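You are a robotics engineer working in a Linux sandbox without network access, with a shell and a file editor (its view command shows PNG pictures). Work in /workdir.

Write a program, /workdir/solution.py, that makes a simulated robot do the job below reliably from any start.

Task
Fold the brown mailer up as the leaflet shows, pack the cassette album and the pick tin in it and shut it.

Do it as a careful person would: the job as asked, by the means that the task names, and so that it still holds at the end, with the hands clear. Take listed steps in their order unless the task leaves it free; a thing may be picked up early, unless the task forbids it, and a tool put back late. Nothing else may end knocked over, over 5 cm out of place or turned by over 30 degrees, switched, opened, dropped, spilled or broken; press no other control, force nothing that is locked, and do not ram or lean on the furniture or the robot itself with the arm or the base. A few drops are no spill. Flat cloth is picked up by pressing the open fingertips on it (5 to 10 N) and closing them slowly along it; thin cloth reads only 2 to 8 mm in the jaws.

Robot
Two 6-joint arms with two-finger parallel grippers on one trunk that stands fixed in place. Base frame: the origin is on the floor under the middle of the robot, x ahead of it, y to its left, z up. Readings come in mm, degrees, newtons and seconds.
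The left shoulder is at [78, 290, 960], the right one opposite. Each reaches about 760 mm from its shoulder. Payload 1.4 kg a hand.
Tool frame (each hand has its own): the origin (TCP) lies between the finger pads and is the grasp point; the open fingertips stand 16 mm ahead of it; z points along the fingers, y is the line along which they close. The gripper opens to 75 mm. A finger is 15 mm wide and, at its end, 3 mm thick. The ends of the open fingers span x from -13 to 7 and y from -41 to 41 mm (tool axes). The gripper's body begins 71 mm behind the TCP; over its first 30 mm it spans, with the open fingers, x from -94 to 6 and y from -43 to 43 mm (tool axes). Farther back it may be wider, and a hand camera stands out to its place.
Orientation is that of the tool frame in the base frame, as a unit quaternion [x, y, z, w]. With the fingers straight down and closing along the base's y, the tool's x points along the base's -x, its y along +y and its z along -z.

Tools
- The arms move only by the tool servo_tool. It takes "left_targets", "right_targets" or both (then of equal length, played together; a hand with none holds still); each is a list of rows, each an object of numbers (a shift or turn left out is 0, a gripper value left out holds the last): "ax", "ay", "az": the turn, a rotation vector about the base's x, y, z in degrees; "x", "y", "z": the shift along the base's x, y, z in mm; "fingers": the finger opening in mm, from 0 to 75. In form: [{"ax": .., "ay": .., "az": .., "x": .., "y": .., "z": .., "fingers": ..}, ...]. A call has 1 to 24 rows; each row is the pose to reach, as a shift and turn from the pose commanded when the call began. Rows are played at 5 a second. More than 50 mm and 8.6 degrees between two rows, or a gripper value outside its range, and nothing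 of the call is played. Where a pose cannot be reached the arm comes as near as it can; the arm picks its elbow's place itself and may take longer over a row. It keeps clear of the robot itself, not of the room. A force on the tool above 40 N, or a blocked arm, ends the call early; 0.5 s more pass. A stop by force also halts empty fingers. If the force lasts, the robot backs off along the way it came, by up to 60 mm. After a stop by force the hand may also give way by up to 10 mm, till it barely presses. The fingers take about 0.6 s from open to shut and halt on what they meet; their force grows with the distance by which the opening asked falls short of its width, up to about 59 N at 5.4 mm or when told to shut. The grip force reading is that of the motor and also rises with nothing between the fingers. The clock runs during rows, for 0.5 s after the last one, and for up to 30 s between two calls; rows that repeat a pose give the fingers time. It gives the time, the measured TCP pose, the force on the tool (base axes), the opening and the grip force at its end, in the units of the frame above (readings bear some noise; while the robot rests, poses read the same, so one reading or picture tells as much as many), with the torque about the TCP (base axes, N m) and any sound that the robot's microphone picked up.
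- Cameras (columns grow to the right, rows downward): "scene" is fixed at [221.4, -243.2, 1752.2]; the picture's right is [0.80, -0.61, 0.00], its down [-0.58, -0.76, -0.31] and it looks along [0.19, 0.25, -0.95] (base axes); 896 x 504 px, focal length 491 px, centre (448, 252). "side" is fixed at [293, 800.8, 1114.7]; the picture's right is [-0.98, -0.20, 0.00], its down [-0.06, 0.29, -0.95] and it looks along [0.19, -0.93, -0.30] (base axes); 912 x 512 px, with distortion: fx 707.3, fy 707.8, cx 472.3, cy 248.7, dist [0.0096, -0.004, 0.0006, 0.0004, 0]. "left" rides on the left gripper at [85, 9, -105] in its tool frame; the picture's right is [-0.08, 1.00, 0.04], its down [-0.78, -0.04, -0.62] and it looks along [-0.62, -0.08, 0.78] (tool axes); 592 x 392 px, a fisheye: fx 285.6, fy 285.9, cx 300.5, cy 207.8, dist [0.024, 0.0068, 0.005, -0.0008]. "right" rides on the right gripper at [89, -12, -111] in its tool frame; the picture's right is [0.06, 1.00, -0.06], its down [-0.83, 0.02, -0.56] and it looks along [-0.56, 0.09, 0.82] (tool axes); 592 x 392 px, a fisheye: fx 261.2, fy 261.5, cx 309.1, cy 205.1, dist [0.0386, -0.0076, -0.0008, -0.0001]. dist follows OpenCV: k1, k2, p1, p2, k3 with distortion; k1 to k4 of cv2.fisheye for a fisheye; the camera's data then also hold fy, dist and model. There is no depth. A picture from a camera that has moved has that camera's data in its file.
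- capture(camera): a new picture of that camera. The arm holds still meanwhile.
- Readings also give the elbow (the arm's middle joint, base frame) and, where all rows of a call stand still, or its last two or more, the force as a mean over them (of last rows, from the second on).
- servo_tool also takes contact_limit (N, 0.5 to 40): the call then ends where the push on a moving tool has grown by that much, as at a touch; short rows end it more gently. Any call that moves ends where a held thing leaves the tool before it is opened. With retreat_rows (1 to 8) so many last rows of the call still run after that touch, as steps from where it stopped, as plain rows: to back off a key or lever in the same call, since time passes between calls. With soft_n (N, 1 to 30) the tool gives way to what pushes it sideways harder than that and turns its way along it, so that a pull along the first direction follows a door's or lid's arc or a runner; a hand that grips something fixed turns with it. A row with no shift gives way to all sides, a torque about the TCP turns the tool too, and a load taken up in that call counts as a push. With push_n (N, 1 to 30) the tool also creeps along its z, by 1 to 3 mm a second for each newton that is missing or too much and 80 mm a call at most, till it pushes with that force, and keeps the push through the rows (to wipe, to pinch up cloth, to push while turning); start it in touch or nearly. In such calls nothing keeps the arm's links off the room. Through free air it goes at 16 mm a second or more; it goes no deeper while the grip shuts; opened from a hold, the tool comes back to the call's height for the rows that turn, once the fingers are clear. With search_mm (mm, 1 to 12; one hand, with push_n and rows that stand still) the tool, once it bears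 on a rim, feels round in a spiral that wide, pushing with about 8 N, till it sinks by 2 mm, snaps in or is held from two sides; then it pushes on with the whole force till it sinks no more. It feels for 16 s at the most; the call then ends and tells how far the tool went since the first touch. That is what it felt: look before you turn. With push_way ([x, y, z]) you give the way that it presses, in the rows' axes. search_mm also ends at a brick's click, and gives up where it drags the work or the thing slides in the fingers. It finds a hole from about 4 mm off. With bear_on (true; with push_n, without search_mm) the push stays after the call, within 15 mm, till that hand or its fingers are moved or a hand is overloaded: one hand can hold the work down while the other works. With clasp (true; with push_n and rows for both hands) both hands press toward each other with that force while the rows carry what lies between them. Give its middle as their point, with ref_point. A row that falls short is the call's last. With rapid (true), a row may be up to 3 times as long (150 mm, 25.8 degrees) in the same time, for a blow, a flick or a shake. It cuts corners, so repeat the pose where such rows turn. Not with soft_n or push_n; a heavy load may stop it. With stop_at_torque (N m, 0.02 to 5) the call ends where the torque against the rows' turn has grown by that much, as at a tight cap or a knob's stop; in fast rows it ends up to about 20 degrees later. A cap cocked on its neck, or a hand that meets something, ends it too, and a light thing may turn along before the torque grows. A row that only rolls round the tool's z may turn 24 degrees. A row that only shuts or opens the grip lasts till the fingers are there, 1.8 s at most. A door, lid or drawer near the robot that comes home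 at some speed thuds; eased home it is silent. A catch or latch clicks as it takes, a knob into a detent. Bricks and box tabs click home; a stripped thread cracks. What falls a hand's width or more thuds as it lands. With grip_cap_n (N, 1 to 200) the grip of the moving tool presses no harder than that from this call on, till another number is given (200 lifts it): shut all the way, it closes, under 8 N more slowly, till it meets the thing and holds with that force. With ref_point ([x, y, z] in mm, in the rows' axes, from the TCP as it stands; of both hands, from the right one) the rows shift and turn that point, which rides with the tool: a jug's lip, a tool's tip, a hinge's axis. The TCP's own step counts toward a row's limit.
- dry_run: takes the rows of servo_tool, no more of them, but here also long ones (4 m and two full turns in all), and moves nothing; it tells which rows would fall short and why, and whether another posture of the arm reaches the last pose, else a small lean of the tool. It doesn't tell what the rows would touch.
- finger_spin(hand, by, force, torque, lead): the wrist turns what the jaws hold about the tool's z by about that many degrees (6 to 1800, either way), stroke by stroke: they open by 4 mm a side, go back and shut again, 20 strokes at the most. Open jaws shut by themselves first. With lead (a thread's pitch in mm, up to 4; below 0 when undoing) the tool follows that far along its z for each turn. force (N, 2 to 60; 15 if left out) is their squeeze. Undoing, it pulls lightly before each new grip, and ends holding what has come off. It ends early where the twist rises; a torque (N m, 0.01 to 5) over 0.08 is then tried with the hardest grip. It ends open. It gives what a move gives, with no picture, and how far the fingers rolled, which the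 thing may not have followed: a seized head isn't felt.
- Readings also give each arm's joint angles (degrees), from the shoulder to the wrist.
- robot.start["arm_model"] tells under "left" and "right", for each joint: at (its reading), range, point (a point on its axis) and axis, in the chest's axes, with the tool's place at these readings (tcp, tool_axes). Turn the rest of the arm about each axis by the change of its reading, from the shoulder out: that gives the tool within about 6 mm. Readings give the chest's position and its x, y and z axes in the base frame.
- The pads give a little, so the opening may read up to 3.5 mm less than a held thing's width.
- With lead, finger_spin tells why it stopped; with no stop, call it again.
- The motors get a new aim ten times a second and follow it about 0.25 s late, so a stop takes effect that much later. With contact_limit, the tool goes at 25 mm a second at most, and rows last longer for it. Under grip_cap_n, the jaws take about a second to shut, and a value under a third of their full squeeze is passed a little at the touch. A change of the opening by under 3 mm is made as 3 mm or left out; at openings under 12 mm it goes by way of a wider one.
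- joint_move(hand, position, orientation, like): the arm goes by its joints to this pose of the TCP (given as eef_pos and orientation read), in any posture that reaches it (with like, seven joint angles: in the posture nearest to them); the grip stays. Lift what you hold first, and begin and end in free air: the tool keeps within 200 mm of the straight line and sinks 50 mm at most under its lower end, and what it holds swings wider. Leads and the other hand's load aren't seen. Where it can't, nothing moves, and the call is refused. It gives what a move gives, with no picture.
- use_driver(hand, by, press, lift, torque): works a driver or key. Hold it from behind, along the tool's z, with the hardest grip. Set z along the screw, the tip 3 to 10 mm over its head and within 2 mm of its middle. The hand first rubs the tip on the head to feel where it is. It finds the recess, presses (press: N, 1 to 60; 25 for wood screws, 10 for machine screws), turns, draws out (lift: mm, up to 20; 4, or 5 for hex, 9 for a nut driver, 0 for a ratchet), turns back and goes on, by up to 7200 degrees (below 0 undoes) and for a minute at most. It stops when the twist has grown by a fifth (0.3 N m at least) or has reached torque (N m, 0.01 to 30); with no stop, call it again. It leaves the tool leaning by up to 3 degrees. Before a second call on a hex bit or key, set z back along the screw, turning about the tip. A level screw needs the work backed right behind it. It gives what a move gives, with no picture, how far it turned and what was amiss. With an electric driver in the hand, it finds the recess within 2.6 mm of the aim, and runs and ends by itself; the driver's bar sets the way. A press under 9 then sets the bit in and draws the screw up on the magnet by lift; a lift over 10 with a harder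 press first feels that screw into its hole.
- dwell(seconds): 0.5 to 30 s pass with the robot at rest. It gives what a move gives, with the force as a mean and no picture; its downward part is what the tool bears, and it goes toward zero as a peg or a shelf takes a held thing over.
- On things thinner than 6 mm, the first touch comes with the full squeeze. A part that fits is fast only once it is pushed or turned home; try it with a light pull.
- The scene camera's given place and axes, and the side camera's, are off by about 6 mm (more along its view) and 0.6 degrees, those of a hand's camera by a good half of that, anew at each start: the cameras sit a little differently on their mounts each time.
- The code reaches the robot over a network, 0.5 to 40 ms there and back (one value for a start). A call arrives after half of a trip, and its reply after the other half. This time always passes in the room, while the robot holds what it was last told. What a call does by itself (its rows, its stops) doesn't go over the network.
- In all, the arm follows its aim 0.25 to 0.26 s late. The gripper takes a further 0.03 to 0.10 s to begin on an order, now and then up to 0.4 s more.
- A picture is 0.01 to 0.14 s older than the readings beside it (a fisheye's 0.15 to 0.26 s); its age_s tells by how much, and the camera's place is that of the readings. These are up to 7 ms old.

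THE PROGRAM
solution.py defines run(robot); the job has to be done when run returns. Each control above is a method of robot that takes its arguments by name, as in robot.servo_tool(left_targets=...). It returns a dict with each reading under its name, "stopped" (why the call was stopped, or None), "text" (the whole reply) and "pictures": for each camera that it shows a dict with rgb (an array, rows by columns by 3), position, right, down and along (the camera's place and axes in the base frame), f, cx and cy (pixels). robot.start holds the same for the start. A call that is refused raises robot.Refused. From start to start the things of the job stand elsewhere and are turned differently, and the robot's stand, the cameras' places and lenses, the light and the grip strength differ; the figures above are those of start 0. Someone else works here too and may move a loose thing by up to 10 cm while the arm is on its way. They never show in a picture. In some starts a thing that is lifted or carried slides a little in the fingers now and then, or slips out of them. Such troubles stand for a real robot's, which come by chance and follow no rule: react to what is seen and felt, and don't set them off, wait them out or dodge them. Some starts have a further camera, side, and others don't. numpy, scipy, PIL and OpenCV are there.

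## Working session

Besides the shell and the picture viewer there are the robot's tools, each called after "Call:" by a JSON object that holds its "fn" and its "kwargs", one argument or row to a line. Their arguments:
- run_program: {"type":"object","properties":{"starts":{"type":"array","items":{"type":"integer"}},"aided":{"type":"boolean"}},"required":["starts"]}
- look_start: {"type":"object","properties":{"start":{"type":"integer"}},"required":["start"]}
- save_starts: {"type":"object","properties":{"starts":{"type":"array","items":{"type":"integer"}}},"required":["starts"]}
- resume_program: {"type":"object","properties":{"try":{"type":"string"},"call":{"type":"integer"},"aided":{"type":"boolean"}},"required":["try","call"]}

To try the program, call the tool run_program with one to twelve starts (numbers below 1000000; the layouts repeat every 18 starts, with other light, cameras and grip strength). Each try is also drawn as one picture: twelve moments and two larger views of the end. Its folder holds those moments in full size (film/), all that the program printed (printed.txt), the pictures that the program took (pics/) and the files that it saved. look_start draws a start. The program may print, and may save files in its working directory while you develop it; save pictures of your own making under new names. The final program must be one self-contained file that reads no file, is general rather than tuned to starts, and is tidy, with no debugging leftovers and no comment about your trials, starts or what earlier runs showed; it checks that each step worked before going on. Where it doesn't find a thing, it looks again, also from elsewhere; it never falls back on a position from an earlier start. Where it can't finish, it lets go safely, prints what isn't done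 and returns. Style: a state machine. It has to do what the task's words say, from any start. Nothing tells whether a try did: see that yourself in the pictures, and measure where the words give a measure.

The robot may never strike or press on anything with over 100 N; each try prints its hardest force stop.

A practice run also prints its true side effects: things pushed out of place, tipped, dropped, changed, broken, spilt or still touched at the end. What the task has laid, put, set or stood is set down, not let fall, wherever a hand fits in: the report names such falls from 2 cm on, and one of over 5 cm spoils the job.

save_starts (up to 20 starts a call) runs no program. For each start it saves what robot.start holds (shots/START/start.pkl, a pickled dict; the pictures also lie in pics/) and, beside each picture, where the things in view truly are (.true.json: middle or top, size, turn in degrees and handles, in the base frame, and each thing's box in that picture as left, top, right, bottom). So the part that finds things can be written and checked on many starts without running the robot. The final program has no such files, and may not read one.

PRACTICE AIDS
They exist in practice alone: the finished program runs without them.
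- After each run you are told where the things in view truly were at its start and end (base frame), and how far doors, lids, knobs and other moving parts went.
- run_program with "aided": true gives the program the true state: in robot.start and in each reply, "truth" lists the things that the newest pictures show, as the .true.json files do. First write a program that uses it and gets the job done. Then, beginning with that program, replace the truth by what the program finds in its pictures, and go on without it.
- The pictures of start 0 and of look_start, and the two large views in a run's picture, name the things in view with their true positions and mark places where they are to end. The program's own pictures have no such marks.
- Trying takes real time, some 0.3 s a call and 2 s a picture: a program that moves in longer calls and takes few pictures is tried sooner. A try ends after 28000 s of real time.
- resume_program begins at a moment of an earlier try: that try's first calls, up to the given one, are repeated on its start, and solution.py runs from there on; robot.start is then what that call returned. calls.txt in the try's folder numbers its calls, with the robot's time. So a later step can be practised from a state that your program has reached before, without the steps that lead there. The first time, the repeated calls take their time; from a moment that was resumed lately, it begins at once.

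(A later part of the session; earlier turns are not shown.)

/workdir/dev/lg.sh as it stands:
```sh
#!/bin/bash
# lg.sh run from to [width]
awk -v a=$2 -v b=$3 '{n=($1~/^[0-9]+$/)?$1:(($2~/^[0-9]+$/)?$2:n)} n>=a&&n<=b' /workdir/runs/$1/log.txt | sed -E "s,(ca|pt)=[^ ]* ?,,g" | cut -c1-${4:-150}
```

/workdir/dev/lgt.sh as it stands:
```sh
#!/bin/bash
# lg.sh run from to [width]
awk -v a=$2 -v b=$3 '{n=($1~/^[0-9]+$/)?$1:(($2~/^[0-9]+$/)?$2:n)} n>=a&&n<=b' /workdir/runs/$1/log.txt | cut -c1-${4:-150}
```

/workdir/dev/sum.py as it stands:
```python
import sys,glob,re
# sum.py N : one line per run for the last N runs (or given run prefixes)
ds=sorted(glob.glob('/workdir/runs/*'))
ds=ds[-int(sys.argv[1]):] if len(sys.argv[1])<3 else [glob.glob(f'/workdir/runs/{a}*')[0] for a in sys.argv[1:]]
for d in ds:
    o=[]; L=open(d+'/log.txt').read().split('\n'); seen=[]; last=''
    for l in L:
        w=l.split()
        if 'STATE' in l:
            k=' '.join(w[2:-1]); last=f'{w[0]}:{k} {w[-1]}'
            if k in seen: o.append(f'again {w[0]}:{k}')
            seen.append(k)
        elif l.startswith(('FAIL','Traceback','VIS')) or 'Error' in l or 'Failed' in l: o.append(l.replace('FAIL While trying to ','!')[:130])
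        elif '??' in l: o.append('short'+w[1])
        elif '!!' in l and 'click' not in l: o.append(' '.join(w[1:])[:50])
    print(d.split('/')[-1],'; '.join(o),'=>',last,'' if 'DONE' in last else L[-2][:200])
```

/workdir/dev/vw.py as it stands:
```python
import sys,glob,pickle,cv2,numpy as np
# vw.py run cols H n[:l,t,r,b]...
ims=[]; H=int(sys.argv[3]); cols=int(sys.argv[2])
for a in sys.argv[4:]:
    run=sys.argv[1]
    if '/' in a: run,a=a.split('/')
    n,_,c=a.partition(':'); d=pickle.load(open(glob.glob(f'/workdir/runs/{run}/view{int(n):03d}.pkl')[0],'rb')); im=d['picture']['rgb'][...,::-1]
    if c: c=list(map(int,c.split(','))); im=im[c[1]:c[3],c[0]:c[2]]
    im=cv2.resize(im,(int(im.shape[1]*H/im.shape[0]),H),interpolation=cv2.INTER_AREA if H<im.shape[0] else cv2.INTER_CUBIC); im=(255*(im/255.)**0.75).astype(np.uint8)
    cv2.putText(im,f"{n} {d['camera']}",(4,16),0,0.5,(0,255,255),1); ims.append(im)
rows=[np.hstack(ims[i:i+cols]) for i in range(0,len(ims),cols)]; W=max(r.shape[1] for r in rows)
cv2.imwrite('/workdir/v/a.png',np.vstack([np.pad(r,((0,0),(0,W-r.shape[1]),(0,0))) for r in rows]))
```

Call:
{"fn": "run_program", "kwargs": {
  "starts": [2,4,5,7,8,12,14,16,17],
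  "aided": true
}}

```text
start 2: the program ran to its end; ended at 728 s after 409 calls; force stops 1, the hardest at 40 N; side effects: none; picture: runs/086_start2/film.png
truly, at the start (base frame, mm): brown mailer middle [336.0, 31.0, 732.0], turned -83.0 degrees; cassette album middle [438.0, 333.0, 764.0], turned -77.0 degrees; brown mailer inside top [340.0, 31.0, 733.0], turned -83.0 degrees; pick tin middle [485.0, -270.0, 738.0], turned -80.0 degrees; brown mailer left inner wall middle [312.0, 216.0, 732.0], turned to 0.0 degrees (shut 90.0, open 0.0); brown mailer left wall top middle [316.0, 185.0, 732.0], turned to 0.0 degrees (shut 90.0, open 0.0); brown mailer right inner wall middle [360.0, -154.0, 732.0], turned to 0.0 degrees (shut 90.0, open 0.0); brown mailer left outer wall middle [320.0, 155.0, 732.0], turned to -0.0 degrees (shut 90.0, open 0.0); brown mailer left front ear middle [236.0, 139.0, 732.0], turned to -0.0 degrees (shut 90.0, open 0.0); brown mailer right wall top middle [356.0, -123.0, 732.0], turned to 0.0 degrees (shut 90.0, open 0.0); brown mailer left back ear middle [405.0, 161.0, 732.0], turned to 0.0 degrees (shut 90.0, open 0.0); brown mailer right front ear middle [267.0, -99.0, 732.0], turned to -0.0 degrees (shut 90.0, open 0.0); brown mailer right outer wall middle [352.0, -93.0, 732.0], turned to -0.0 degrees (shut 90.0, open 0.0)
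truly, at the end (base frame, mm): brown mailer middle [399.0, 6.0, 732.0], turned -79.0 degrees; cassette album middle [418.0, 6.0, 742.0], turned -77.0 degrees; brown mailer inside top [403.0, 7.0, 733.0], turned -79.0 degrees; pick tin middle [411.0, 4.0, 758.0], turned -170.0 degrees; brown mailer left lid wing middle [381.0, 91.0, 803.0], turned to 87.8 degrees (shut 90.0, open 0.0); brown mailer left wall top middle [382.0, 99.0, 788.0], turned to 80.5 degrees (shut 90.0, open 0.0); brown mailer right lid wing middle [413.0, -79.0, 803.0], turned to 87.8 degrees (shut 90.0, open 0.0); brown mailer right wall top middle [416.0, -86.0, 788.0], turned to 73.1 degrees (shut 90.0, open 0.0); brown mailer left outer wall middle [381.0, 102.0, 760.0], turned to 89.6 degrees (shut 90.0, open 0.0); brown mailer left inner wall middle [383.0, 95.0, 761.0], turned to 98.6 degrees (shut 90.0, open 0.0); brown mailer right outer wall middle [417.0, -89.0, 760.0], turned to 89.8 degrees (shut 90.0, open 0.0); brown mailer left front ear middle [350.0, 93.0, 758.0], turned to 89.5 degrees (shut 90.0, open 0.0); brown mailer left back ear middle [414.0, 104.0, 758.0], turned to 89.5 degrees (shut 90.0, open 0.0); brown mailer right inner wall middle [416.0, -83.0, 762.0], turned to 105.8 degrees (shut 90.0, open 0.0); brown mailer right front ear middle [385.0, -92.0, 758.0], turned to 89.6 degrees (shut 90.0, open 0.0); brown mailer right back ear middle [448.0, -80.0, 758.0], turned to 89.6 degrees (shut 90.0, open 0.0)
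truly, parts that move: brown mailer left inner wall turns from 90 (shut) to 0 (open) degrees: 0 at the start, 0 to 110.1 on the way, 98.6 at the end; brown mailer left wall top turns from 90 (shut) to 0 (open) degrees: 0 at the start, 0 to 98.1 on the way, 80.5 at the end; brown mailer right inner wall turns from 90 (shut) to 0 (open) degrees: 0 at the start, 0 to 110 on the way, 105.8 at the end; brown mailer left outer wall turns from 90 (shut) to 0 (open) degrees: -0 at the start, -0 to 90.5 on the way, 89.6 at the end; brown mailer left front ear turns from 90 (shut) to 0 (open) degrees: -0 at the start, -32.7 to 153.1 on the way, 89.5 at the end; brown mailer right wall top turns from 90 (shut) to 0 (open) degrees: 0 at the start, 0 to 79.2 on the way, 73.1 at the end; brown mailer left back ear turns from 90 (shut) to 0 (open) degrees: 0 at the start, -0.7 to 151.8 on the way, 89.5 at the end; brown mailer right front ear turns from 90 (shut) to 0 (open) degrees: -0 at the start, -32.7 to 153.7 on the way, 89.6 at the end

start 4: the program ran to its end; ended at 616 s after 342 calls; force stops 0; side effects: none; picture: runs/086_start4/film.png
truly, at the start (base frame, mm): brown mailer middle [359.0, -17.0, 748.0], turned -107.0 degrees; cassette album middle [485.0, 283.0, 784.0], turned -102.0 degrees; brown mailer inside top [363.0, -18.0, 750.0], turned -107.0 degrees; pick tin middle [513.0, -402.0, 755.0], turned 149.0 degrees; brown mailer left front ear middle [313.0, 127.0, 748.0], turned to -0.0 degrees (shut 90.0, open 0.0); brown mailer left outer wall middle [398.0, 110.0, 748.0], turned to -0.0 degrees (shut 90.0, open 0.0); brown mailer front wall middle [276.0, 9.0, 748.0], turned to 0.0 degrees (shut 90.0, open 0.0); brown mailer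 left wall top middle [408.0, 142.0, 748.0], turned to 0.0 degrees (shut 90.0, open 0.0); brown mailer left inner wall middle [418.0, 173.0, 748.0], turned to 0.0 degrees (shut 90.0, open 0.0); brown mailer right outer wall middle [320.0, -143.0, 748.0], turned to -0.0 degrees (shut 90.0, open 0.0); brown mailer right wall top middle [310.0, -175.0, 748.0], turned to 0.0 degrees (shut 90.0, open 0.0); brown mailer right front ear middle [240.0, -110.0, 748.0], turned to -0.0 degrees (shut 90.0, open 0.0); brown mailer left back ear middle [478.0, 76.0, 748.0], turned to 0.0 degrees (shut 90.0, open 0.0); brown mailer right inner wall middle [300.0, -206.0, 748.0], turned to 0.0 degrees (shut 90.0, open 0.0); brown mailer right back ear middle [404.0, -161.0, 748.0], turned to 0.0 degrees (shut 90.0, open 0.0); brown mailer back wall middle [443.0, -43.0, 748.0], turned to -0.0 degrees (shut 90.0, open 0.0)
truly, at the end (base frame, mm): brown mailer middle [403.0, -4.0, 748.0], turned -92.0 degrees; cassette album middle [421.0, -9.0, 758.0], turned -92.0 degrees; brown mailer inside top [407.0, -4.0, 750.0], turned -92.0 degrees; pick tin middle [557.0, -408.0, 768.0], turned 135.0 degrees; brown mailer right lid wing middle [452.0, -118.0, 866.0], turned to 17.9 degrees (shut 90.0, open 0.0); brown mailer left lid wing middle [468.0, 106.0, 865.0], turned to -0.3 degrees (shut 90.0, open 0.0); brown mailer left wall top middle [407.0, 95.0, 809.0], turned to 80.5 degrees (shut 90.0, open 0.0); brown mailer right wall top middle [399.0, -103.0, 809.0], turned to 79.6 degrees (shut 90.0, open 0.0); brown mailer left outer wall middle [407.0, 98.0, 778.0], turned to 89.6 degrees (shut 90.0, open 0.0); brown mailer right outer wall middle [399.0, -106.0, 778.0], turned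 to 89.6 degrees (shut 90.0, open 0.0); brown mailer left inner wall middle [407.0, 91.0, 780.0], turned to 98.7 degrees (shut 90.0, open 0.0); brown mailer right inner wall middle [400.0, -99.0, 780.0], turned to 99.6 degrees (shut 90.0, open 0.0); brown mailer left front ear middle [375.0, 96.0, 777.0], turned to 89.5 degrees (shut 90.0, open 0.0); brown mailer left back ear middle [439.0, 93.0, 777.0], turned to 89.5 degrees (shut 90.0, open 0.0); brown mailer right front ear middle [367.0, -101.0, 777.0], turned to 89.5 degrees (shut 90.0, open 0.0); brown mailer right back ear middle [432.0, -104.0, 777.0], turned to 89.5 degrees (shut 90.0, open 0.0)
truly, parts that move: brown mailer left front ear turns from 90 (shut) to 0 (open) degrees: -0 at the start, -27.9 to 160.3 on the way, 89.5 at the end; brown mailer left outer wall turns from 90 (shut) to 0 (open) degrees: -0 at the start, -0 to 90.4 on the way, 89.6 at the end; brown mailer front wall turns from 90 (shut) to 0 (open) degrees: 0 at the start, 0 to 147 on the way, 89.3 at the end; brown mailer left wall top turns from 90 (shut) to 0 (open) degrees: 0 at the start, 0 to 98.7 on the way, 80.5 at the end; brown mailer left inner wall turns from 90 (shut) to 0 (open) degrees: 0 at the start, 0 to 108.2 on the way, 98.7 at the end; brown mailer right outer wall turns from 90 (shut) to 0 (open) degrees: -0 at the start, -0 to 90.4 on the way, 89.6 at the end; brown mailer right wall top turns from 90 (shut) to 0 (open) degrees: 0 at the start, 0 to 93.1 on the way, 79.6 at the end; brown mailer right front ear turns from 90 (shut) to 0 (open) degrees: -0 at the start, -27.9 to 152.1 on the way, 89.5 at the end

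start 5: the program ran to its end; ended at 571 s after 321 calls; force stops 0; side effects: none; picture: runs/086_start5/film.png
truly, at the start (base frame, mm): brown mailer middle [297.0, -27.0, 747.0], turned -103.0 degrees; cassette album middle [426.0, 261.0, 780.0], turned -85.0 degrees; brown mailer inside top [301.0, -28.0, 749.0], turned -103.0 degrees; pick tin middle [357.0, -467.0, 754.0], turned -48.0 degrees; brown mailer right inner wall middle [256.0, -207.0, 747.0], turned to 0.0 degrees (shut 90.0, open 0.0); brown mailer right back ear middle [358.0, -166.0, 747.0], turned to 0.0 degrees (shut 90.0, open 0.0); brown mailer right wall top middle [263.0, -178.0, 747.0], turned to 0.0 degrees (shut 90.0, open 0.0); brown mailer right outer wall middle [269.0, -148.0, 747.0], turned to 0.0 degrees (shut 90.0, open 0.0); brown mailer right lid wing middle [452.0, -170.0, 747.0], turned to 0.0 degrees (shut 90.0, open 0.0); brown mailer right front ear middle [182.0, -126.0, 747.0], turned to -0.0 degrees (shut 90.0, open 0.0); brown mailer back wall middle [386.0, -47.0, 747.0], turned to -0.0 degrees (shut 90.0, open 0.0); brown mailer left inner wall middle [337.0, 154.0, 747.0], turned to 0.0 degrees (shut 90.0, open 0.0); brown mailer lid middle [474.0, -66.0, 747.0], turned to -0.0 degrees (shut 90.0, open 0.0); brown mailer left wall top middle [330.0, 125.0, 747.0], turned to 0.0 degrees (shut 90.0, open 0.0); brown mailer front wall middle [207.0, -7.0, 747.0], turned to 0.0 degrees (shut 90.0, open 0.0); brown mailer left front ear middle [235.0, 113.0, 747.0], turned to -0.0 degrees (shut 90.0, open 0.0)
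truly, at the end (base frame, mm): brown mailer middle [431.0, -3.0, 747.0], turned -93.0 degrees; cassette album middle [421.0, 353.0, 780.0], turned -1.0 degrees; brown mailer inside top [435.0, -4.0, 749.0], turned -93.0 degrees; pick tin middle [357.0, -467.0, 754.0], turned -48.0 degrees; brown mailer right inner wall middle [423.0, -150.0, 806.0], turned to 41.4 degrees (shut 90.0, open 0.0); brown mailer right wall top middle [423.0, -150.0, 777.0], turned to 22.9 degrees (shut 90.0, open 0.0); brown mailer left inner wall middle [441.0, 181.0, 748.0], turned to 0.4 degrees (shut 90.0, open 0.0); brown mailer right lid wing middle [517.0, -114.0, 862.0], turned to 10.9 degrees (shut 90.0, open 0.0); brown mailer left wall top middle [439.0, 152.0, 748.0], turned to 0.6 degrees (shut 90.0, open 0.0); brown mailer right outer wall middle [424.0, -125.0, 761.0], turned to 30.1 degrees (shut 90.0, open 0.0); brown mailer left lid wing middle [532.0, 97.0, 861.0], turned to 0.1 degrees (shut 90.0, open 0.0); brown mailer left back ear middle [481.0, 96.0, 779.0], turned to 73.1 degrees (shut 90.0, open 0.0); brown mailer right back ear middle [469.0, -102.0, 779.0], turned to 85.4 degrees (shut 90.0, open 0.0); brown mailer right front ear middle [387.0, -98.0, 775.0], turned to 85.4 degrees (shut 90.0, open 0.0); brown mailer left outer wall middle [438.0, 121.0, 747.0], turned to 0.3 degrees (shut 90.0, open 0.0); brown mailer left front ear middle [398.0, 94.0, 775.0], turned to 86.6 degrees (shut 90.0, open 0.0)
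truly, parts that move: brown mailer right inner wall turns from 90 (shut) to 0 (open) degrees: 0 at the start, -0.4 to 122.4 on the way, 41.4 at the end; brown mailer right back ear turns from 90 (shut) to 0 (open) degrees: 0 at the start, -16.9 to 155.2 on the way, 85.4 at the end; brown mailer right wall top turns from 90 (shut) to 0 (open) degrees: 0 at the start, 0 to 60.2 on the way, 22.9 at the end; brown mailer right outer wall turns from 90 (shut) to 0 (open) degrees: 0 at the start, 0 to 90.6 on the way, 30.1 at the end; brown mailer right lid wing turns from 90 (shut) to 0 (open) degrees: 0 at the start, -2.4 to 63.7 on the way, 10.9 at the end; brown mailer right front ear turns from 90 (shut) to 0 (open) degrees: -0 at the start, -33.5 to 151.7 on the way, 85.4 at the end; brown mailer back wall turns from 90 (shut) to 0 (open) degrees: -0 at the start, -0 to 142.3 on the way, 75.3 at the end; brown mailer left inner wall turns from 90 (shut) to 0 (open) degrees: 0 at the start, 0 to 0.4 on the way, 0.4 at the end

start 7: the program ran to its end; ended at 649 s after 352 calls; force stops 0; side effects: none; picture: runs/086_start7/film.png
truly, at the start (base frame, mm): brown mailer middle [359.0, -78.0, 732.0], turned -80.0 degrees; cassette album middle [421.0, 233.0, 763.0], turned -89.0 degrees; brown mailer inside top [363.0, -77.0, 734.0], turned -80.0 degrees; pick tin middle [465.0, -437.0, 738.0], turned 109.0 degrees; brown mailer left front ear middle [256.0, 28.0, 732.0], turned to -0.0 degrees (shut 90.0, open 0.0); brown mailer right outer wall middle [381.0, -207.0, 732.0], turned to -0.0 degrees (shut 90.0, open 0.0); brown mailer right front ear middle [296.0, -212.0, 732.0], turned to -0.0 degrees (shut 90.0, open 0.0); brown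 mailer right wall top middle [386.0, -239.0, 732.0], turned to 0.0 degrees (shut 90.0, open 0.0); brown mailer left outer wall middle [337.0, 51.0, 732.0], turned to -0.0 degrees (shut 90.0, open 0.0); brown mailer left wall top middle [332.0, 83.0, 732.0], turned to 0.0 degrees (shut 90.0, open 0.0); brown mailer left inner wall middle [327.0, 115.0, 732.0], turned to 0.0 degrees (shut 90.0, open 0.0); brown mailer right inner wall middle [392.0, -271.0, 732.0], turned to 0.0 degrees (shut 90.0, open 0.0); brown mailer right back ear middle [463.0, -184.0, 732.0], turned to 0.0 degrees (shut 90.0, open 0.0); brown mailer front wall middle [275.0, -92.0, 732.0], turned to 0.0 degrees (shut 90.0, open 0.0); brown mailer left back ear middle [422.0, 56.0, 732.0], turned to 0.0 degrees (shut 90.0, open 0.0); brown mailer back wall middle [444.0, -64.0, 732.0], turned to -0.0 degrees (shut 90.0, open 0.0)
truly, at the end (base frame, mm): brown mailer middle [404.0, -15.0, 732.0], turned -92.0 degrees; cassette album middle [420.0, -19.0, 743.0], turned -93.0 degrees; brown mailer inside top [408.0, -15.0, 734.0], turned -92.0 degrees; pick tin middle [404.0, -14.0, 759.0], turned 179.0 degrees; brown mailer left wall top middle [407.0, 82.0, 792.0], turned to 80.2 degrees (shut 90.0, open 0.0); brown mailer right wall top middle [401.0, -112.0, 792.0], turned to 79.3 degrees (shut 90.0, open 0.0); brown mailer left outer wall middle [407.0, 86.0, 762.0], turned to 89.6 degrees (shut 90.0, open 0.0); brown mailer right outer wall middle [401.0, -116.0, 762.0], turned to 89.6 degrees (shut 90.0, open 0.0); brown mailer left inner wall middle [407.0, 79.0, 763.0], turned to 99.0 degrees (shut 90.0, open 0.0); brown mailer right inner wall middle [401.0, -108.0, 764.0], turned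 to 99.9 degrees (shut 90.0, open 0.0); brown mailer left lid wing middle [407.0, 75.0, 767.0], turned to 89.0 degrees (shut 90.0, open 0.0); brown mailer right front ear middle [369.0, -111.0, 761.0], turned to 89.5 degrees (shut 90.0, open 0.0); brown mailer right lid wing middle [401.0, -104.0, 767.0], turned to 89.0 degrees (shut 90.0, open 0.0); brown mailer left back ear middle [437.0, 81.0, 760.0], turned to 89.5 degrees (shut 90.0, open 0.0); brown mailer left front ear middle [375.0, 83.0, 761.0], turned to 89.5 degrees (shut 90.0, open 0.0); brown mailer right back ear middle [431.0, -113.0, 760.0], turned to 89.5 degrees (shut 90.0, open 0.0)
truly, parts that move: brown mailer left front ear turns from 90 (shut) to 0 (open) degrees: -0 at the start, -27.9 to 158.3 on the way, 89.5 at the end; brown mailer right outer wall turns from 90 (shut) to 0 (open) degrees: -0 at the start, -0 to 90.4 on the way, 89.6 at the end; brown mailer right front ear turns from 90 (shut) to 0 (open) degrees: -0 at the start, -27.9 to 154.5 on the way, 89.5 at the end; brown mailer right wall top turns from 90 (shut) to 0 (open) degrees: 0 at the start, 0 to 92.5 on the way, 79.3 at the end; brown mailer left outer wall turns from 90 (shut) to 0 (open) degrees: -0 at the start, -0 to 90.4 on the way, 89.6 at the end; brown mailer left wall top turns from 90 (shut) to 0 (open) degrees: 0 at the start, 0 to 99.2 on the way, 80.2 at the end; brown mailer left inner wall turns from 90 (shut) to 0 (open) degrees: 0 at the start, 0 to 110 on the way, 99 at the end; brown mailer right inner wall turns from 90 (shut) to 0 (open) degrees: 0 at the start, 0 to 110 on the way, 99.9 at the end

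start 8: the program ran to its end; ended at 672 s after 381 calls; force stops 0; side effects: none; picture: runs/086_start8/film.png
truly, at the start (base frame, mm): brown mailer middle [403.0, 60.0, 751.0], turned -102.0 degrees; cassette album middle [475.0, 360.0, 784.0], turned -65.0 degrees; brown mailer inside top [406.0, 59.0, 753.0], turned -102.0 degrees; pick tin middle [582.0, -247.0, 758.0], turned -98.0 degrees; brown mailer right inner wall middle [361.0, -131.0, 751.0], turned to 0.0 degrees (shut 90.0, open 0.0); brown mailer left front ear middle [346.0, 197.0, 751.0], turned to -0.0 degrees (shut 90.0, open 0.0); brown mailer left inner wall middle [444.0, 250.0, 751.0], turned to 0.0 degrees (shut 90.0, open 0.0); brown mailer right wall top middle [368.0, -99.0, 751.0], turned to 0.0 degrees (shut 90.0, open 0.0); brown mailer left wall top middle [437.0, 219.0, 751.0], turned to 0.0 degrees (shut 90.0, open 0.0); brown mailer left outer wall middle [430.0, 187.0, 751.0], turned to -0.0 degrees (shut 90.0, open 0.0); brown mailer right outer wall middle [375.0, -67.0, 751.0], turned to -0.0 degrees (shut 90.0, open 0.0); brown mailer right front ear middle [294.0, -41.0, 751.0], turned to -0.0 degrees (shut 90.0, open 0.0)
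truly, at the end (base frame, mm): brown mailer middle [393.0, -6.0, 751.0], turned -87.0 degrees; cassette album middle [413.0, -2.0, 762.0], turned -86.0 degrees; brown mailer inside top [397.0, -6.0, 753.0], turned -87.0 degrees; pick tin middle [398.0, -10.0, 778.0], turned -177.0 degrees; brown mailer left wall top middle [388.0, 90.0, 811.0], turned to 80.1 degrees (shut 90.0, open 0.0); brown mailer right wall top middle [399.0, -103.0, 811.0], turned to 80.5 degrees (shut 90.0, open 0.0); brown mailer left outer wall middle [387.0, 94.0, 781.0], turned to 89.6 degrees (shut 90.0, open 0.0); brown mailer right outer wall middle [399.0, -106.0, 781.0], turned to 89.6 degrees (shut 90.0, open 0.0); brown mailer left inner wall middle [388.0, 87.0, 783.0], turned to 99.1 degrees (shut 90.0, open 0.0); brown mailer left lid wing middle [389.0, 83.0, 787.0], turned to 89.0 degrees (shut 90.0, open 0.0); brown mailer right inner wall middle [399.0, -99.0, 783.0], turned to 98.7 degrees (shut 90.0, open 0.0); brown mailer left back ear middle [418.0, 92.0, 779.0], turned to 89.5 degrees (shut 90.0, open 0.0); brown mailer left front ear middle [356.0, 88.0, 780.0], turned to 89.5 degrees (shut 90.0, open 0.0); brown mailer right lid wing middle [399.0, -95.0, 787.0], turned to 89.0 degrees (shut 90.0, open 0.0); brown mailer right front ear middle [368.0, -105.0, 780.0], turned to 89.5 degrees (shut 90.0, open 0.0); brown mailer right back ear middle [430.0, -101.0, 779.0], turned to 89.5 degrees (shut 90.0, open 0.0)
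truly, parts that move: brown mailer right inner wall turns from 90 (shut) to 0 (open) degrees: 0 at the start, 0 to 106.6 on the way, 98.7 at the end; brown mailer left front ear turns from 90 (shut) to 0 (open) degrees: -0 at the start, -35.3 to 154.3 on the way, 89.5 at the end; brown mailer left inner wall turns from 90 (shut) to 0 (open) degrees: 0 at the start, -0.3 to 109 on the way, 99.1 at the end; brown mailer right wall top turns from 90 (shut) to 0 (open) degrees: 0 at the start, 0 to 98.3 on the way, 80.5 at the end; brown mailer left wall top turns from 90 (shut) to 0 (open) degrees: 0 at the start, 0 to 99.4 on the way, 80.1 at the end; brown mailer left outer wall turns from 90 (shut) to 0 (open) degrees: -0 at the start, -0 to 90.4 on the way, 89.6 at the end; brown mailer right outer wall turns from 90 (shut) to 0 (open) degrees: -0 at the start, -0 to 90.4 on the way, 89.6 at the end; brown mailer right front ear turns from 90 (shut) to 0 (open) degrees: -0 at the start, -35.3 to 150.6 on the way, 89.5 at the end

start 12: the program ran to its end; ended at 661 s after 367 calls; force stops 0; side effects: none; picture: runs/086_start12/film.png
truly, at the start (base frame, mm): brown mailer middle [365.0, -18.0, 747.0], turned -63.0 degrees; cassette album middle [418.0, 287.0, 783.0], turned -118.0 degrees; brown mailer inside top [368.0, -16.0, 748.0], turned -63.0 degrees; pick tin middle [489.0, -366.0, 753.0], turned -22.0 degrees; brown mailer left wall top middle [293.0, 124.0, 747.0], turned to 0.0 degrees (shut 90.0, open 0.0); brown mailer left inner wall middle [278.0, 154.0, 747.0], turned to 0.0 degrees (shut 90.0, open 0.0); brown mailer right front ear middle [338.0, -163.0, 747.0], turned to -0.0 degrees (shut 90.0, open 0.0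); brown mailer left outer wall middle [308.0, 94.0, 747.0], turned to -0.0 degrees (shut 90.0, open 0.0); brown mailer left back ear middle [391.0, 127.0, 747.0], turned to 0.0 degrees (shut 90.0, open 0.0); brown mailer right outer wall middle [421.0, -129.0, 747.0], turned to -0.0 degrees (shut 90.0, open 0.0); brown mailer right wall top middle [436.0, -159.0, 747.0], turned to 0.0 degrees (shut 90.0, open 0.0); brown mailer right inner wall middle [451.0, -189.0, 747.0], turned to 0.0 degrees (shut 90.0, open 0.0); brown mailer left front ear middle [232.0, 46.0, 747.0], turned to -0.0 degrees (shut 90.0, open 0.0); brown mailer front wall middle [284.0, -59.0, 747.0], turned to 0.0 degrees (shut 90.0, open 0.0); brown mailer left lid wing middle [479.0, 158.0, 747.0], turned to 0.0 degrees (shut 90.0, open 0.0); brown mailer right back ear middle [497.0, -82.0, 747.0], turned to 0.0 degrees (shut 90.0, open 0.0)
truly, at the end (base frame, mm): brown mailer middle [410.0, 0.0, 747.0], turned -89.0 degrees; cassette album middle [426.0, 0.0, 757.0], turned 89.0 degrees; brown mailer inside top [414.0, 0.0, 748.0], turned -89.0 degrees; pick tin middle [417.0, 2.0, 773.0], turned 2.0 degrees; brown mailer left wall top middle [408.0, 91.0, 809.0], turned to 79.7 degrees (shut 90.0, open 0.0); brown mailer right wall top middle [411.0, -90.0, 809.0], turned to 79.3 degrees (shut 90.0, open 0.0); brown mailer left outer wall middle [408.0, 94.0, 778.0], turned to 89.6 degrees (shut 90.0, open 0.0); brown mailer right outer wall middle [411.0, -94.0, 778.0], turned to 89.6 degrees (shut 90.0, open 0.0); brown mailer left inner wall middle [408.0, 87.0, 779.0], turned to 99.5 degrees (shut 90.0, open 0.0); brown mailer left lid wing middle [409.0, 83.0, 783.0], turned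 to 89.0 degrees (shut 90.0, open 0.0); brown mailer left front ear middle [374.0, 90.0, 776.0], turned to 89.5 degrees (shut 90.0, open 0.0); brown mailer left back ear middle [441.0, 92.0, 776.0], turned to 89.5 degrees (shut 90.0, open 0.0); brown mailer right inner wall middle [411.0, -87.0, 779.0], turned to 99.9 degrees (shut 90.0, open 0.0); brown mailer right lid wing middle [411.0, -83.0, 783.0], turned to 89.0 degrees (shut 90.0, open 0.0); brown mailer right back ear middle [444.0, -90.0, 776.0], turned to 89.5 degrees (shut 90.0, open 0.0); brown mailer right front ear middle [377.0, -91.0, 776.0], turned to 89.5 degrees (shut 90.0, open 0.0)
truly, parts that move: brown mailer left wall top turns from 90 (shut) to 0 (open) degrees: 0 at the start, 0 to 99.4 on the way, 79.7 at the end; brown mailer left inner wall turns from 90 (shut) to 0 (open) degrees: 0 at the start, -0.2 to 108.6 on the way, 99.5 at the end; brown mailer right front ear turns from 90 (shut) to 0 (open) degrees: -0 at the start, -26.1 to 158.7 on the way, 89.5 at the end; brown mailer left outer wall turns from 90 (shut) to 0 (open) degrees: -0 at the start, -0 to 90.4 on the way, 89.6 at the end; brown mailer left back ear turns from 90 (shut) to 0 (open) degrees: 0 at the start, -4.6 to 148.9 on the way, 89.5 at the end; brown mailer right outer wall turns from 90 (shut) to 0 (open) degrees: -0 at the start, -0.1 to 90.4 on the way, 89.6 at the end; brown mailer right wall top turns from 90 (shut) to 0 (open) degrees: 0 at the start, 0 to 91.1 on the way, 79.3 at the end; brown mailer right inner wall turns from 90 (shut) to 0 (open) degrees: 0 at the start, -0.2 to 105.6 on the way, 99.9 at the end

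start 14: the program ran to its end; ended at 648 s after 349 calls; force stops 0; side effects: none; picture: runs/086_start14/film.png
truly, at the start (base frame, mm): brown mailer middle [300.0, -60.0, 748.0], turned -86.0 degrees; cassette album middle [384.0, 245.0, 783.0], turned -103.0 degrees; brown mailer inside top [304.0, -60.0, 749.0], turned -86.0 degrees; pick tin middle [343.0, -424.0, 754.0], turned 67.0 degrees; brown mailer left outer wall middle [292.0, 73.0, 748.0], turned to -0.0 degrees (shut 90.0, open 0.0); brown mailer left wall top middle [290.0, 105.0, 748.0], turned to 0.0 degrees (shut 90.0, open 0.0); brown mailer left back ear middle [380.0, 72.0, 748.0], turned to 0.0 degrees (shut 90.0, open 0.0); brown mailer left inner wall middle [288.0, 138.0, 748.0], turned to 0.0 degrees (shut 90.0, open 0.0); brown mailer left front ear middle [205.0, 60.0, 748.0], turned to -0.0 degrees (shut 90.0, open 0.0); brown mailer left lid wing middle [470.0, 65.0, 748.0], turned to 0.0 degrees (shut 90.0, open 0.0); brown mailer back wall middle [389.0, -54.0, 748.0], turned to -0.0 degrees (shut 90.0, open 0.0); brown mailer right outer wall middle [309.0, -192.0, 748.0], turned to -0.0 degrees (shut 90.0, open 0.0); brown mailer front wall middle [212.0, -65.0, 748.0], turned to 0.0 degrees (shut 90.0, open 0.0); brown mailer right wall top middle [311.0, -225.0, 748.0], turned to 0.0 degrees (shut 90.0, open 0.0); brown mailer right front ear middle [221.0, -191.0, 748.0], turned to -0.0 degrees (shut 90.0, open 0.0); brown mailer right inner wall middle [313.0, -257.0, 748.0], turned to 0.0 degrees (shut 90.0, open 0.0)
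truly, at the end (base frame, mm): brown mailer middle [399.0, -18.0, 748.0], turned -89.0 degrees; cassette album middle [412.0, -18.0, 758.0], turned -90.0 degrees; brown mailer inside top [403.0, -18.0, 749.0], turned -89.0 degrees; pick tin middle [406.0, -17.0, 773.0], turned -179.0 degrees; brown mailer left wall top middle [397.0, 82.0, 807.0], turned to 80.4 degrees (shut 90.0, open 0.0); brown mailer right wall top middle [401.0, -118.0, 807.0], turned to 78.7 degrees (shut 90.0, open 0.0); brown mailer left outer wall middle [397.0, 85.0, 777.0], turned to 89.6 degrees (shut 90.0, open 0.0); brown mailer right outer wall middle [401.0, -122.0, 777.0], turned to 89.6 degrees (shut 90.0, open 0.0); brown mailer left inner wall middle [397.0, 78.0, 779.0], turned to 98.8 degrees (shut 90.0, open 0.0); brown mailer left lid wing middle [397.0, 74.0, 783.0], turned to 89.0 degrees (shut 90.0, open 0.0); brown mailer right inner wall middle [401.0, -114.0, 779.0], turned to 100.4 degrees (shut 90.0, open 0.0); brown mailer left front ear middle [364.0, 81.0, 776.0], turned to 89.5 degrees (shut 90.0, open 0.0); brown mailer left back ear middle [430.0, 82.0, 775.0], turned to 89.5 degrees (shut 90.0, open 0.0); brown mailer right lid wing middle [401.0, -110.0, 783.0], turned to 89.0 degrees (shut 90.0, open 0.0); brown mailer right back ear middle [433.0, -118.0, 775.0], turned to 89.5 degrees (shut 90.0, open 0.0); brown mailer right front ear middle [367.0, -119.0, 776.0], turned to 89.5 degrees (shut 90.0, open 0.0)
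truly, parts that move: brown mailer left outer wall turns from 90 (shut) to 0 (open) degrees: -0 at the start, -0 to 90.4 on the way, 89.6 at the end; brown mailer left wall top turns from 90 (shut) to 0 (open) degrees: 0 at the start, 0 to 98.9 on the way, 80.4 at the end; brown mailer left back ear turns from 90 (shut) to 0 (open) degrees: 0 at the start, -0.9 to 151.1 on the way, 89.5 at the end; brown mailer left inner wall turns from 90 (shut) to 0 (open) degrees: 0 at the start, 0 to 108 on the way, 98.8 at the end; brown mailer left front ear turns from 90 (shut) to 0 (open) degrees: -0 at the start, -34.4 to 152.5 on the way, 89.5 at the end; brown mailer left lid wing turns from 90 (shut) to 0 (open) degrees: 0 at the start, 0 to 163.3 on the way, 89 at the end; brown mailer back wall turns from 90 (shut) to 0 (open) degrees: -0 at the start, -0 to 141.9 on the way, 91.3 at the end; brown mailer right outer wall turns from 90 (shut) to 0 (open) degrees: -0 at the start, -0 to 90.4 on the way, 89.6 at the end

start 16: the program ran to its end; ended at 643 s after 353 calls; force stops 0; side effects: none; picture: runs/086_start16/film.png
truly, at the start (base frame, mm): brown mailer middle [332.0, -42.0, 735.0], turned -94.0 degrees; cassette album middle [445.0, 255.0, 771.0], turned -90.0 degrees; brown mailer inside top [336.0, -42.0, 737.0], turned -94.0 degrees; pick tin middle [329.0, -445.0, 742.0], turned 75.0 degrees; brown mailer left outer wall middle [341.0, 86.0, 735.0], turned to 0.0 degrees (shut 90.0, open 0.0); brown mailer left wall top middle [343.0, 119.0, 735.0], turned to 0.0 degrees (shut 90.0, open 0.0); brown mailer left inner wall middle [345.0, 151.0, 735.0], turned to 0.0 degrees (shut 90.0, open 0.0); brown mailer left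 front ear middle [250.0, 86.0, 735.0], turned to -0.0 degrees (shut 90.0, open 0.0); brown mailer right inner wall middle [318.0, -235.0, 735.0], turned to 0.0 degrees (shut 90.0, open 0.0); brown mailer left back ear middle [430.0, 74.0, 735.0], turned to 0.0 degrees (shut 90.0, open 0.0); brown mailer right wall top middle [320.0, -203.0, 735.0], turned to 0.0 degrees (shut 90.0, open 0.0); brown mailer right outer wall middle [323.0, -170.0, 735.0], turned to 0.0 degrees (shut 90.0, open 0.0); brown mailer right back ear middle [413.0, -171.0, 735.0], turned to 0.0 degrees (shut 90.0, open 0.0); brown mailer front wall middle [241.0, -36.0, 735.0], turned to 0.0 degrees (shut 90.0, open 0.0); brown mailer right front ear middle [233.0, -158.0, 735.0], turned to -0.0 degrees (shut 90.0, open 0.0); brown mailer back wall middle [423.0, -49.0, 735.0], turned to -0.0 degrees (shut 90.0, open 0.0)
truly, at the end (base frame, mm): brown mailer middle [415.0, -4.0, 735.0], turned -87.0 degrees; cassette album middle [435.0, -7.0, 746.0], turned -88.0 degrees; brown mailer inside top [419.0, -4.0, 737.0], turned -87.0 degrees; pick tin middle [421.0, -6.0, 763.0], turned -176.0 degrees; brown mailer left wall top middle [410.0, 91.0, 795.0], turned to 80.0 degrees (shut 90.0, open 0.0); brown mailer right wall top middle [420.0, -100.0, 795.0], turned to 79.7 degrees (shut 90.0, open 0.0); brown mailer left outer wall middle [410.0, 94.0, 765.0], turned to 89.6 degrees (shut 90.0, open 0.0); brown mailer right outer wall middle [420.0, -103.0, 765.0], turned to 89.6 degrees (shut 90.0, open 0.0); brown mailer left inner wall middle [410.0, 87.0, 766.0], turned to 99.2 degrees (shut 90.0, open 0.0); brown mailer left lid wing middle [411.0, 83.0, 770.0], turned to 89.0 degrees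 (shut 90.0, open 0.0); brown mailer left front ear middle [375.0, 89.0, 764.0], turned to 89.5 degrees (shut 90.0, open 0.0); brown mailer right inner wall middle [419.0, -96.0, 766.0], turned to 99.5 degrees (shut 90.0, open 0.0); brown mailer left back ear middle [444.0, 93.0, 763.0], turned to 89.6 degrees (shut 90.0, open 0.0); brown mailer right lid wing middle [420.0, -92.0, 770.0], turned to 89.0 degrees (shut 90.0, open 0.0); brown mailer right front ear middle [385.0, -102.0, 764.0], turned to 89.5 degrees (shut 90.0, open 0.0); brown mailer right back ear middle [454.0, -98.0, 763.0], turned to 89.6 degrees (shut 90.0, open 0.0)
truly, parts that move: brown mailer left outer wall turns from 90 (shut) to 0 (open) degrees: 0 at the start, 0 to 90.4 on the way, 89.6 at the end; brown mailer left wall top turns from 90 (shut) to 0 (open) degrees: 0 at the start, 0 to 99.4 on the way, 80 at the end; brown mailer left inner wall turns from 90 (shut) to 0 (open) degrees: 0 at the start, 0 to 109.5 on the way, 99.2 at the end; brown mailer left front ear turns from 90 (shut) to 0 (open) degrees: -0 at the start, -29.6 to 154.8 on the way, 89.5 at the end; brown mailer right inner wall turns from 90 (shut) to 0 (open) degrees: 0 at the start, 0 to 108.2 on the way, 99.5 at the end; brown mailer left back ear turns from 90 (shut) to 0 (open) degrees: 0 at the start, -6.1 to 151.8 on the way, 89.6 at the end; brown mailer right wall top turns from 90 (shut) to 0 (open) degrees: 0 at the start, 0 to 92.1 on the way, 79.7 at the end; brown mailer right outer wall turns from 90 (shut) to 0 (open) degrees: 0 at the start, 0 to 90.4 on the way, 89.6 at the end

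start 17: the program ran to its end; ended at 675 s after 373 calls; force stops 1, the hardest at 50 N; side effects: none; picture: runs/086_start17/film.png
truly, at the start (base frame, mm): brown mailer middle [342.0, -113.0, 746.0], turned -89.0 degrees; cassette album middle [436.0, 190.0, 781.0], turned -86.0 degrees; brown mailer inside top [346.0, -113.0, 747.0], turned -89.0 degrees; pick tin middle [390.0, -486.0, 752.0], turned -106.0 degrees; brown mailer right inner wall middle [344.0, -305.0, 746.0], turned to 0.0 degrees (shut 90.0, open 0.0); brown mailer right wall top middle [344.0, -271.0, 746.0], turned to 0.0 degrees (shut 90.0, open 0.0); brown mailer right outer wall middle [344.0, -238.0, 746.0], turned to -0.0 degrees (shut 90.0, open 0.0); brown mailer right front ear middle [253.0, -232.0, 746.0], turned to -0.0 degrees (shut 90.0, open 0.0); brown mailer right back ear middle [434.0, -230.0, 746.0], turned to 0.0 degrees (shut 90.0, open 0.0); brown mailer front wall middle [251.0, -114.0, 746.0], turned to 0.0 degrees (shut 90.0, open 0.0); brown mailer back wall middle [434.0, -112.0, 746.0], turned to -0.0 degrees (shut 90.0, open 0.0); brown mailer right lid wing middle [526.0, -216.0, 746.0], turned to 0.0 degrees (shut 90.0, open 0.0); brown mailer left inner wall middle [340.0, 78.0, 746.0], turned to 0.0 degrees (shut 90.0, open 0.0); snare drum first tension screw middle [525.0, 606.0, 708.0], turned to -0.0 degrees (shut 0.0, open 360.0); brown mailer left wall top middle [340.0, 45.0, 746.0], turned to 0.0 degrees (shut 90.0, open 0.0); snare drum second tension screw middle [618.0, 430.0, 708.0], turned to -0.0 degrees (shut 0.0, open 360.0)
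truly, at the end (base frame, mm): brown mailer middle [398.0, -11.0, 746.0], turned -83.0 degrees; cassette album middle [419.0, -16.0, 756.0], turned -82.0 degrees; brown mailer inside top [402.0, -11.0, 747.0], turned -83.0 degrees; pick tin middle [410.0, -16.0, 772.0], turned 7.0 degrees; brown mailer left wall top middle [387.0, 79.0, 807.0], turned to 80.6 degrees (shut 90.0, open 0.0); brown mailer right wall top middle [409.0, -102.0, 807.0], turned to 79.9 degrees (shut 90.0, open 0.0); brown mailer left outer wall middle [387.0, 82.0, 776.0], turned to 89.6 degrees (shut 90.0, open 0.0); brown mailer left inner wall middle [387.0, 75.0, 778.0], turned to 98.6 degrees (shut 90.0, open 0.0); brown mailer left lid wing middle [388.0, 71.0, 782.0], turned to 89.0 degrees (shut 90.0, open 0.0); brown mailer left front ear middle [353.0, 75.0, 775.0], turned to 89.5 degrees (shut 90.0, open 0.0); brown mailer left back ear middle [420.0, 83.0, 774.0], turned to 89.6 degrees (shut 90.0, open 0.0); brown mailer right outer wall middle [409.0, -105.0, 776.0], turned to 89.6 degrees (shut 90.0, open 0.0); brown mailer right inner wall middle [408.0, -98.0, 778.0], turned to 99.3 degrees (shut 90.0, open 0.0); brown mailer right lid wing middle [407.0, -94.0, 782.0], turned to 89.0 degrees (shut 90.0, open 0.0); brown mailer right front ear middle [374.0, -106.0, 775.0], turned to 89.5 degrees (shut 90.0, open 0.0); brown mailer right back ear middle [442.0, -98.0, 774.0], turned to 89.6 degrees (shut 90.0, open 0.0)
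truly, parts that move: brown mailer right inner wall turns from 90 (shut) to 0 (open) degrees: 0 at the start, -0.2 to 109.8 on the way, 99.3 at the end; brown mailer right wall top turns from 90 (shut) to 0 (open) degrees: 0 at the start, 0 to 91.3 on the way, 79.9 at the end; brown mailer right outer wall turns from 90 (shut) to 0 (open) degrees: -0 at the start, -0 to 90.5 on the way, 89.6 at the end; brown mailer right front ear turns from 90 (shut) to 0 (open) degrees: -0 at the start, -37.4 to 154.7 on the way, 89.5 at the end; brown mailer right back ear turns from 90 (shut) to 0 (open) degrees: 0 at the start, -17 to 152.3 on the way, 89.6 at the end; brown mailer front wall turns from 90 (shut) to 0 (open) degrees: 0 at the start, 0 to 149.3 on the way, 89.1 at the end; brown mailer back wall turns from 90 (shut) to 0 (open) degrees: -0 at the start, -0 to 142.5 on the way, 91.3 at the end; brown mailer right lid wing turns from 90 (shut) to 0 (open) degrees: 0 at the start, 0 to 162.7 on the way, 89 at the end
```

```bash
cd /workdir; python3 dev/sum.py 9
```

```text
086_start12 again 50:HOOK_WING => 366:DONE t=657 
086_start14  => 348:DONE t=644 
086_start16  => 352:DONE t=639 
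086_start17 again 349:SHUT_LID left; short354; short355; short356; short357; short358; 361 stopped in row 6 (left hand): the force on the; !shut the lid: a move was stopped: stopped in row 6 (left hand): the force on the tool passed its limit at 50 N (the readings are  => 372:DONE t=673 
086_start2 again 66:HOOK_WING; 370 stopped in row 3 (left hand): the force on the; !shut the lid: a move was stopped: stopped in row 3 (left hand): the force on the tool passed its limit at 40 N (the readings are ; again 381:SHUT_LID left; again 394:SHUT_LID left; again 407:SHUT_LID left => 407:SHUT_LID left t=722 END bm=[399,6,732]-79/0 ca=[418,6,742]-77/90 pt=[411,4,758]-170/0 liw=99 lwt=80 riw=106 low=90 lfe=90 rwt=73 lbe=90 rfe=90 row=90 llw=88 rbe=90 F=91 B=91 rlw=88 L=55 T=59
086_start4 again 127:FOLD_BACK_EAR left; 293 stopped in row 4 (right hand): the held thing ; again 301:PACK tin; !pack the tin: the right hand missed the tin; again 322:PACK tin; !pack the tin: the right hand missed the tin; again 342:PACK tin => 342:PACK tin t=616 END bm=[403,-4,748]-92/0 ca=[421,-9,758]-92/90 pt=[557,-408,768]135/90 lfe=90 low=90 F=89 lwt=80 liw=99 row=90 rwt=80 rfe=90 lbe=90 riw=100 rbe=90 B=89 rlw=18 L=-1
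086_start5 again 49:HOOK_WING; again 228:LOCK_SIDE right; again 266:LOCK_SIDE right; again 300:RAISE_SIDE right; again 316:LOCK_SIDE right => 316:LOCK_SIDE right t=560 END bm=[431,-3,747]-93/0 ca=[421,353,780]-1/0 pt=[357,-467,754]-48/0 riw=41 rbe=85 rwt=23 row=30 rlw=11 rfe=85 B=75 L=-1 lwt=1 F=85 lfe=87 lbe=73 l=[744,-56,878]-91/0
086_start7 again 150:FOLD_BACK_EAR right => 351:DONE t=646 
086_start8 again 64:HOOK_WING => 380:DONE t=668 
```

```bash
cd /workdir
f() { grep -v -e AID -e ' travel ' -e let_go; }; dev/lg.sh 086_start5 198 228 125 | f; echo; awk '/STATE/{p=($3=="LOCK_SIDE"&&$4=="right")} p' runs/086_start2/log.txt | f | cut -c1-125; dev/lg.sh 086_start2 364 371 | f; echo; dev/lg.sh 086_start17 340 349 | f; dev/lgt.sh 086_start4 285 297 | grep -v AID
```

```text
198 raise_side r(-4 85 90) g2 e(2 -2 -1) F(-2 5 -6)  bm=[422,-7,750]-91/2 riw=1 rbe=93 rwt=17 row=90 rfe=90 low=2
199 raise_side r(-3 162 116) g36 e(3 -2 1) F(0 0 -1)  bm=[420,-9,748]-92/1 rbe=88 rwt=16 row=46 rfe=85 low=1
202 STATE LOCK_SIDE right t=356
204 roll_side r(-10 69 64) g2 e(-4 2 1) F(-4 3 7)  bm=[420,-7,747]-92/0 riw=60 rbe=95 rwt=28 row=91 rfe=93
209 hold_ear l(34 95 38) g35 e(-2 -2 -2) F(2 -1 -1)  
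211 hold_ear l(18 109 19) g2 e(-6 2 -4) F(0 0 5)  bm=[420,-8,747]-90/0 riw=55 rbe=90 rwt=37 row=88 rlw=-2 rfe=89 F=86 lbe=70
212 hold_ear l(22 108 23) g2 e(2 -1 1) F(0 0 0)  rwt=35 row=89 rlw=11 lbe=71
213 tuck_side r(-3 91 54) g59 e(3 -5 2) F(0 0 3)  bm=[420,-10,747]-90/0 riw=71 rbe=89 rwt=37 row=82 rfe=88 lbe=70
214 tuck_side r(-1 84 47) g33 e(5 0 4) F(-2 3 4)  riw=82 rbe=90 rwt=39 row=90 rfe=90
215 tuck_side r(-1 88 25) g36 e(6 2 6) F(0 3 4)  riw=111 F=85
217 tuck_side r(-5 95 21) g13 e(2 -3 5) F(-1 2 7)  bm=[419,-4,747]-91/0 riw=122 rwt=57 row=91 lbe=72
219 tuck_side r(-4 95 14) g14 e(3 -2 6) F(-4 2 15)  riw=119 rwt=60 row=90
221 tuck_side r(-38 81 82) g30 e(2 -2 3) F(1 0 -1)  bm=[401,3,751]-102/2 riw=69 rbe=88 rwt=32 row=52 rfe=86 lwt=1 low=2 lbe=8
228 STATE LOCK_SIDE right t=408

214 STATE LOCK_SIDE right t=384
216 roll_side r(-10 66 65) g2 e(-4 1 0) F(-3 2 6)  riw=51 rwt=39 rfe=90 row=90 rbe=97
221 hold_ear l(33 97 39) g35 e(-1 0 0) F(1 -1 0)  
223 hold_ear l(16 108 20) g2 e(-5 3 -2) F(-5 2 12)  bm=[413,-7,732]-90/0 riw=47 rwt=44 lbe=71 rfe=89 row=88 rbe=89 rlw=2
224 hold_ear l(21 109 26) g2 e(2 1 2) F(0 0 0)  rwt=43 rlw=16
225 tuck_side r(-2 88 57) g59 e(4 -7 4) F(0 0 2)  bm=[414,-7,732]-90/0 riw=59 rwt=48 lbe=70 rfe=88 row=82
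226 tuck_side r(-1 81 48) g34 e(5 -3 5) F(-2 2 4)  bm=[414,-8,732]-89/0 riw=64 rwt=56 rfe=90 row=90 rbe=90
227 tuck_side r(-3 83 25) g37 e(5 -2 5) F(0 2 4)  bm=[414,-7,732]-90/0 riw=70 rwt=79 lbe=71 F=84
229 tuck_side r(-3 92 23) g13 e(3 -4 7) F(-3 1 11)  bm=[414,-2,732]-91/0 riw=110 rwt=70 lbe=72
231 tuck_side r(-2 93 14) g14 e(5 -3 6) F(-4 2 14)  riw=107 rwt=74
233 tuck_side r(-39 79 85) g30 e(2 -5 6) F(1 -1 -1)  bm=[413,-3,732]-91/0 riw=106 rwt=73
369 shut_lid l(78 -15 156) g31 e(51 -15 20) F(4 4 16)  bm=[401,-9,740]-95/8 L=-9
   !! 370 stopped in row 3 (left hand): the force on the tool passed its limit at 40 N (the readings
370 shut_lid l(55 -10 147) g30 e(80 -10 75) F(-2 2 1)  bm=[400,-9,733]-95/1 L=-4 T=45
FAIL While trying to shut the lid: a move was stopped: stopped in row 3 (left hand): the force on the tool passed its limit at 40 N (the readings are 

341 shut_lid l(34 -3 144) g28 e(6 -3 -2) F(0 1 5)  B=91 L=10 T=142
342 shut_lid l(-31 1 70) g28 e(-4 1 -10) F(-1 -1 3)  bm=[414,-21,746]-88/0 rlw=89 llw=89 L=76
343 shut_lid l(-45 -2 79) g66 e(9 -2 -1) F(0 1 2)  bm=[415,-23,746]-86/0 T=100
345 shut_lid l(-53 4 52) g66 e(2 4 -6) F(-5 4 25)  bm=[411,-20,746]-86/0 F=89 L=92 T=88
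346 unpin l(-49 0 121) g66 e(4 -3 -1) F(0 0 -1)  bm=[415,-23,746]-87/0 L=82 T=96
349 STATE SHUT_LID left t=640
285 travel l(0 201 112) g61 e(0 1 2) F(-1 0 0)  
286 travel r(96 378 43) g75 e(-4 -2 -2) F(0 0 0)  
290 fetch r(127 395 4) g75 e(2 1 0) F(-2 0 0)  
292 fetch r(132 397 75) g41 e(2 2 0) F(0 0 -1)  pt=[515,-405,825]149/0
   !! 293 stopped in row 4 (right hand): the held thing left the tool; the commanded pose is now the
294 travel r(0 -2 39) g0 e(-1 -2 1) F(0 0 0)  pt=[548,-412,768]139/90
295 lay_tin r(-1 4 20) g0 e(-1 4 -3) F(-2 0 7)  
296 let_go r(0 4 21) g0 e(0 0 1) F(-1 -2 3)  ca=[421,-9,758]-92/90
```

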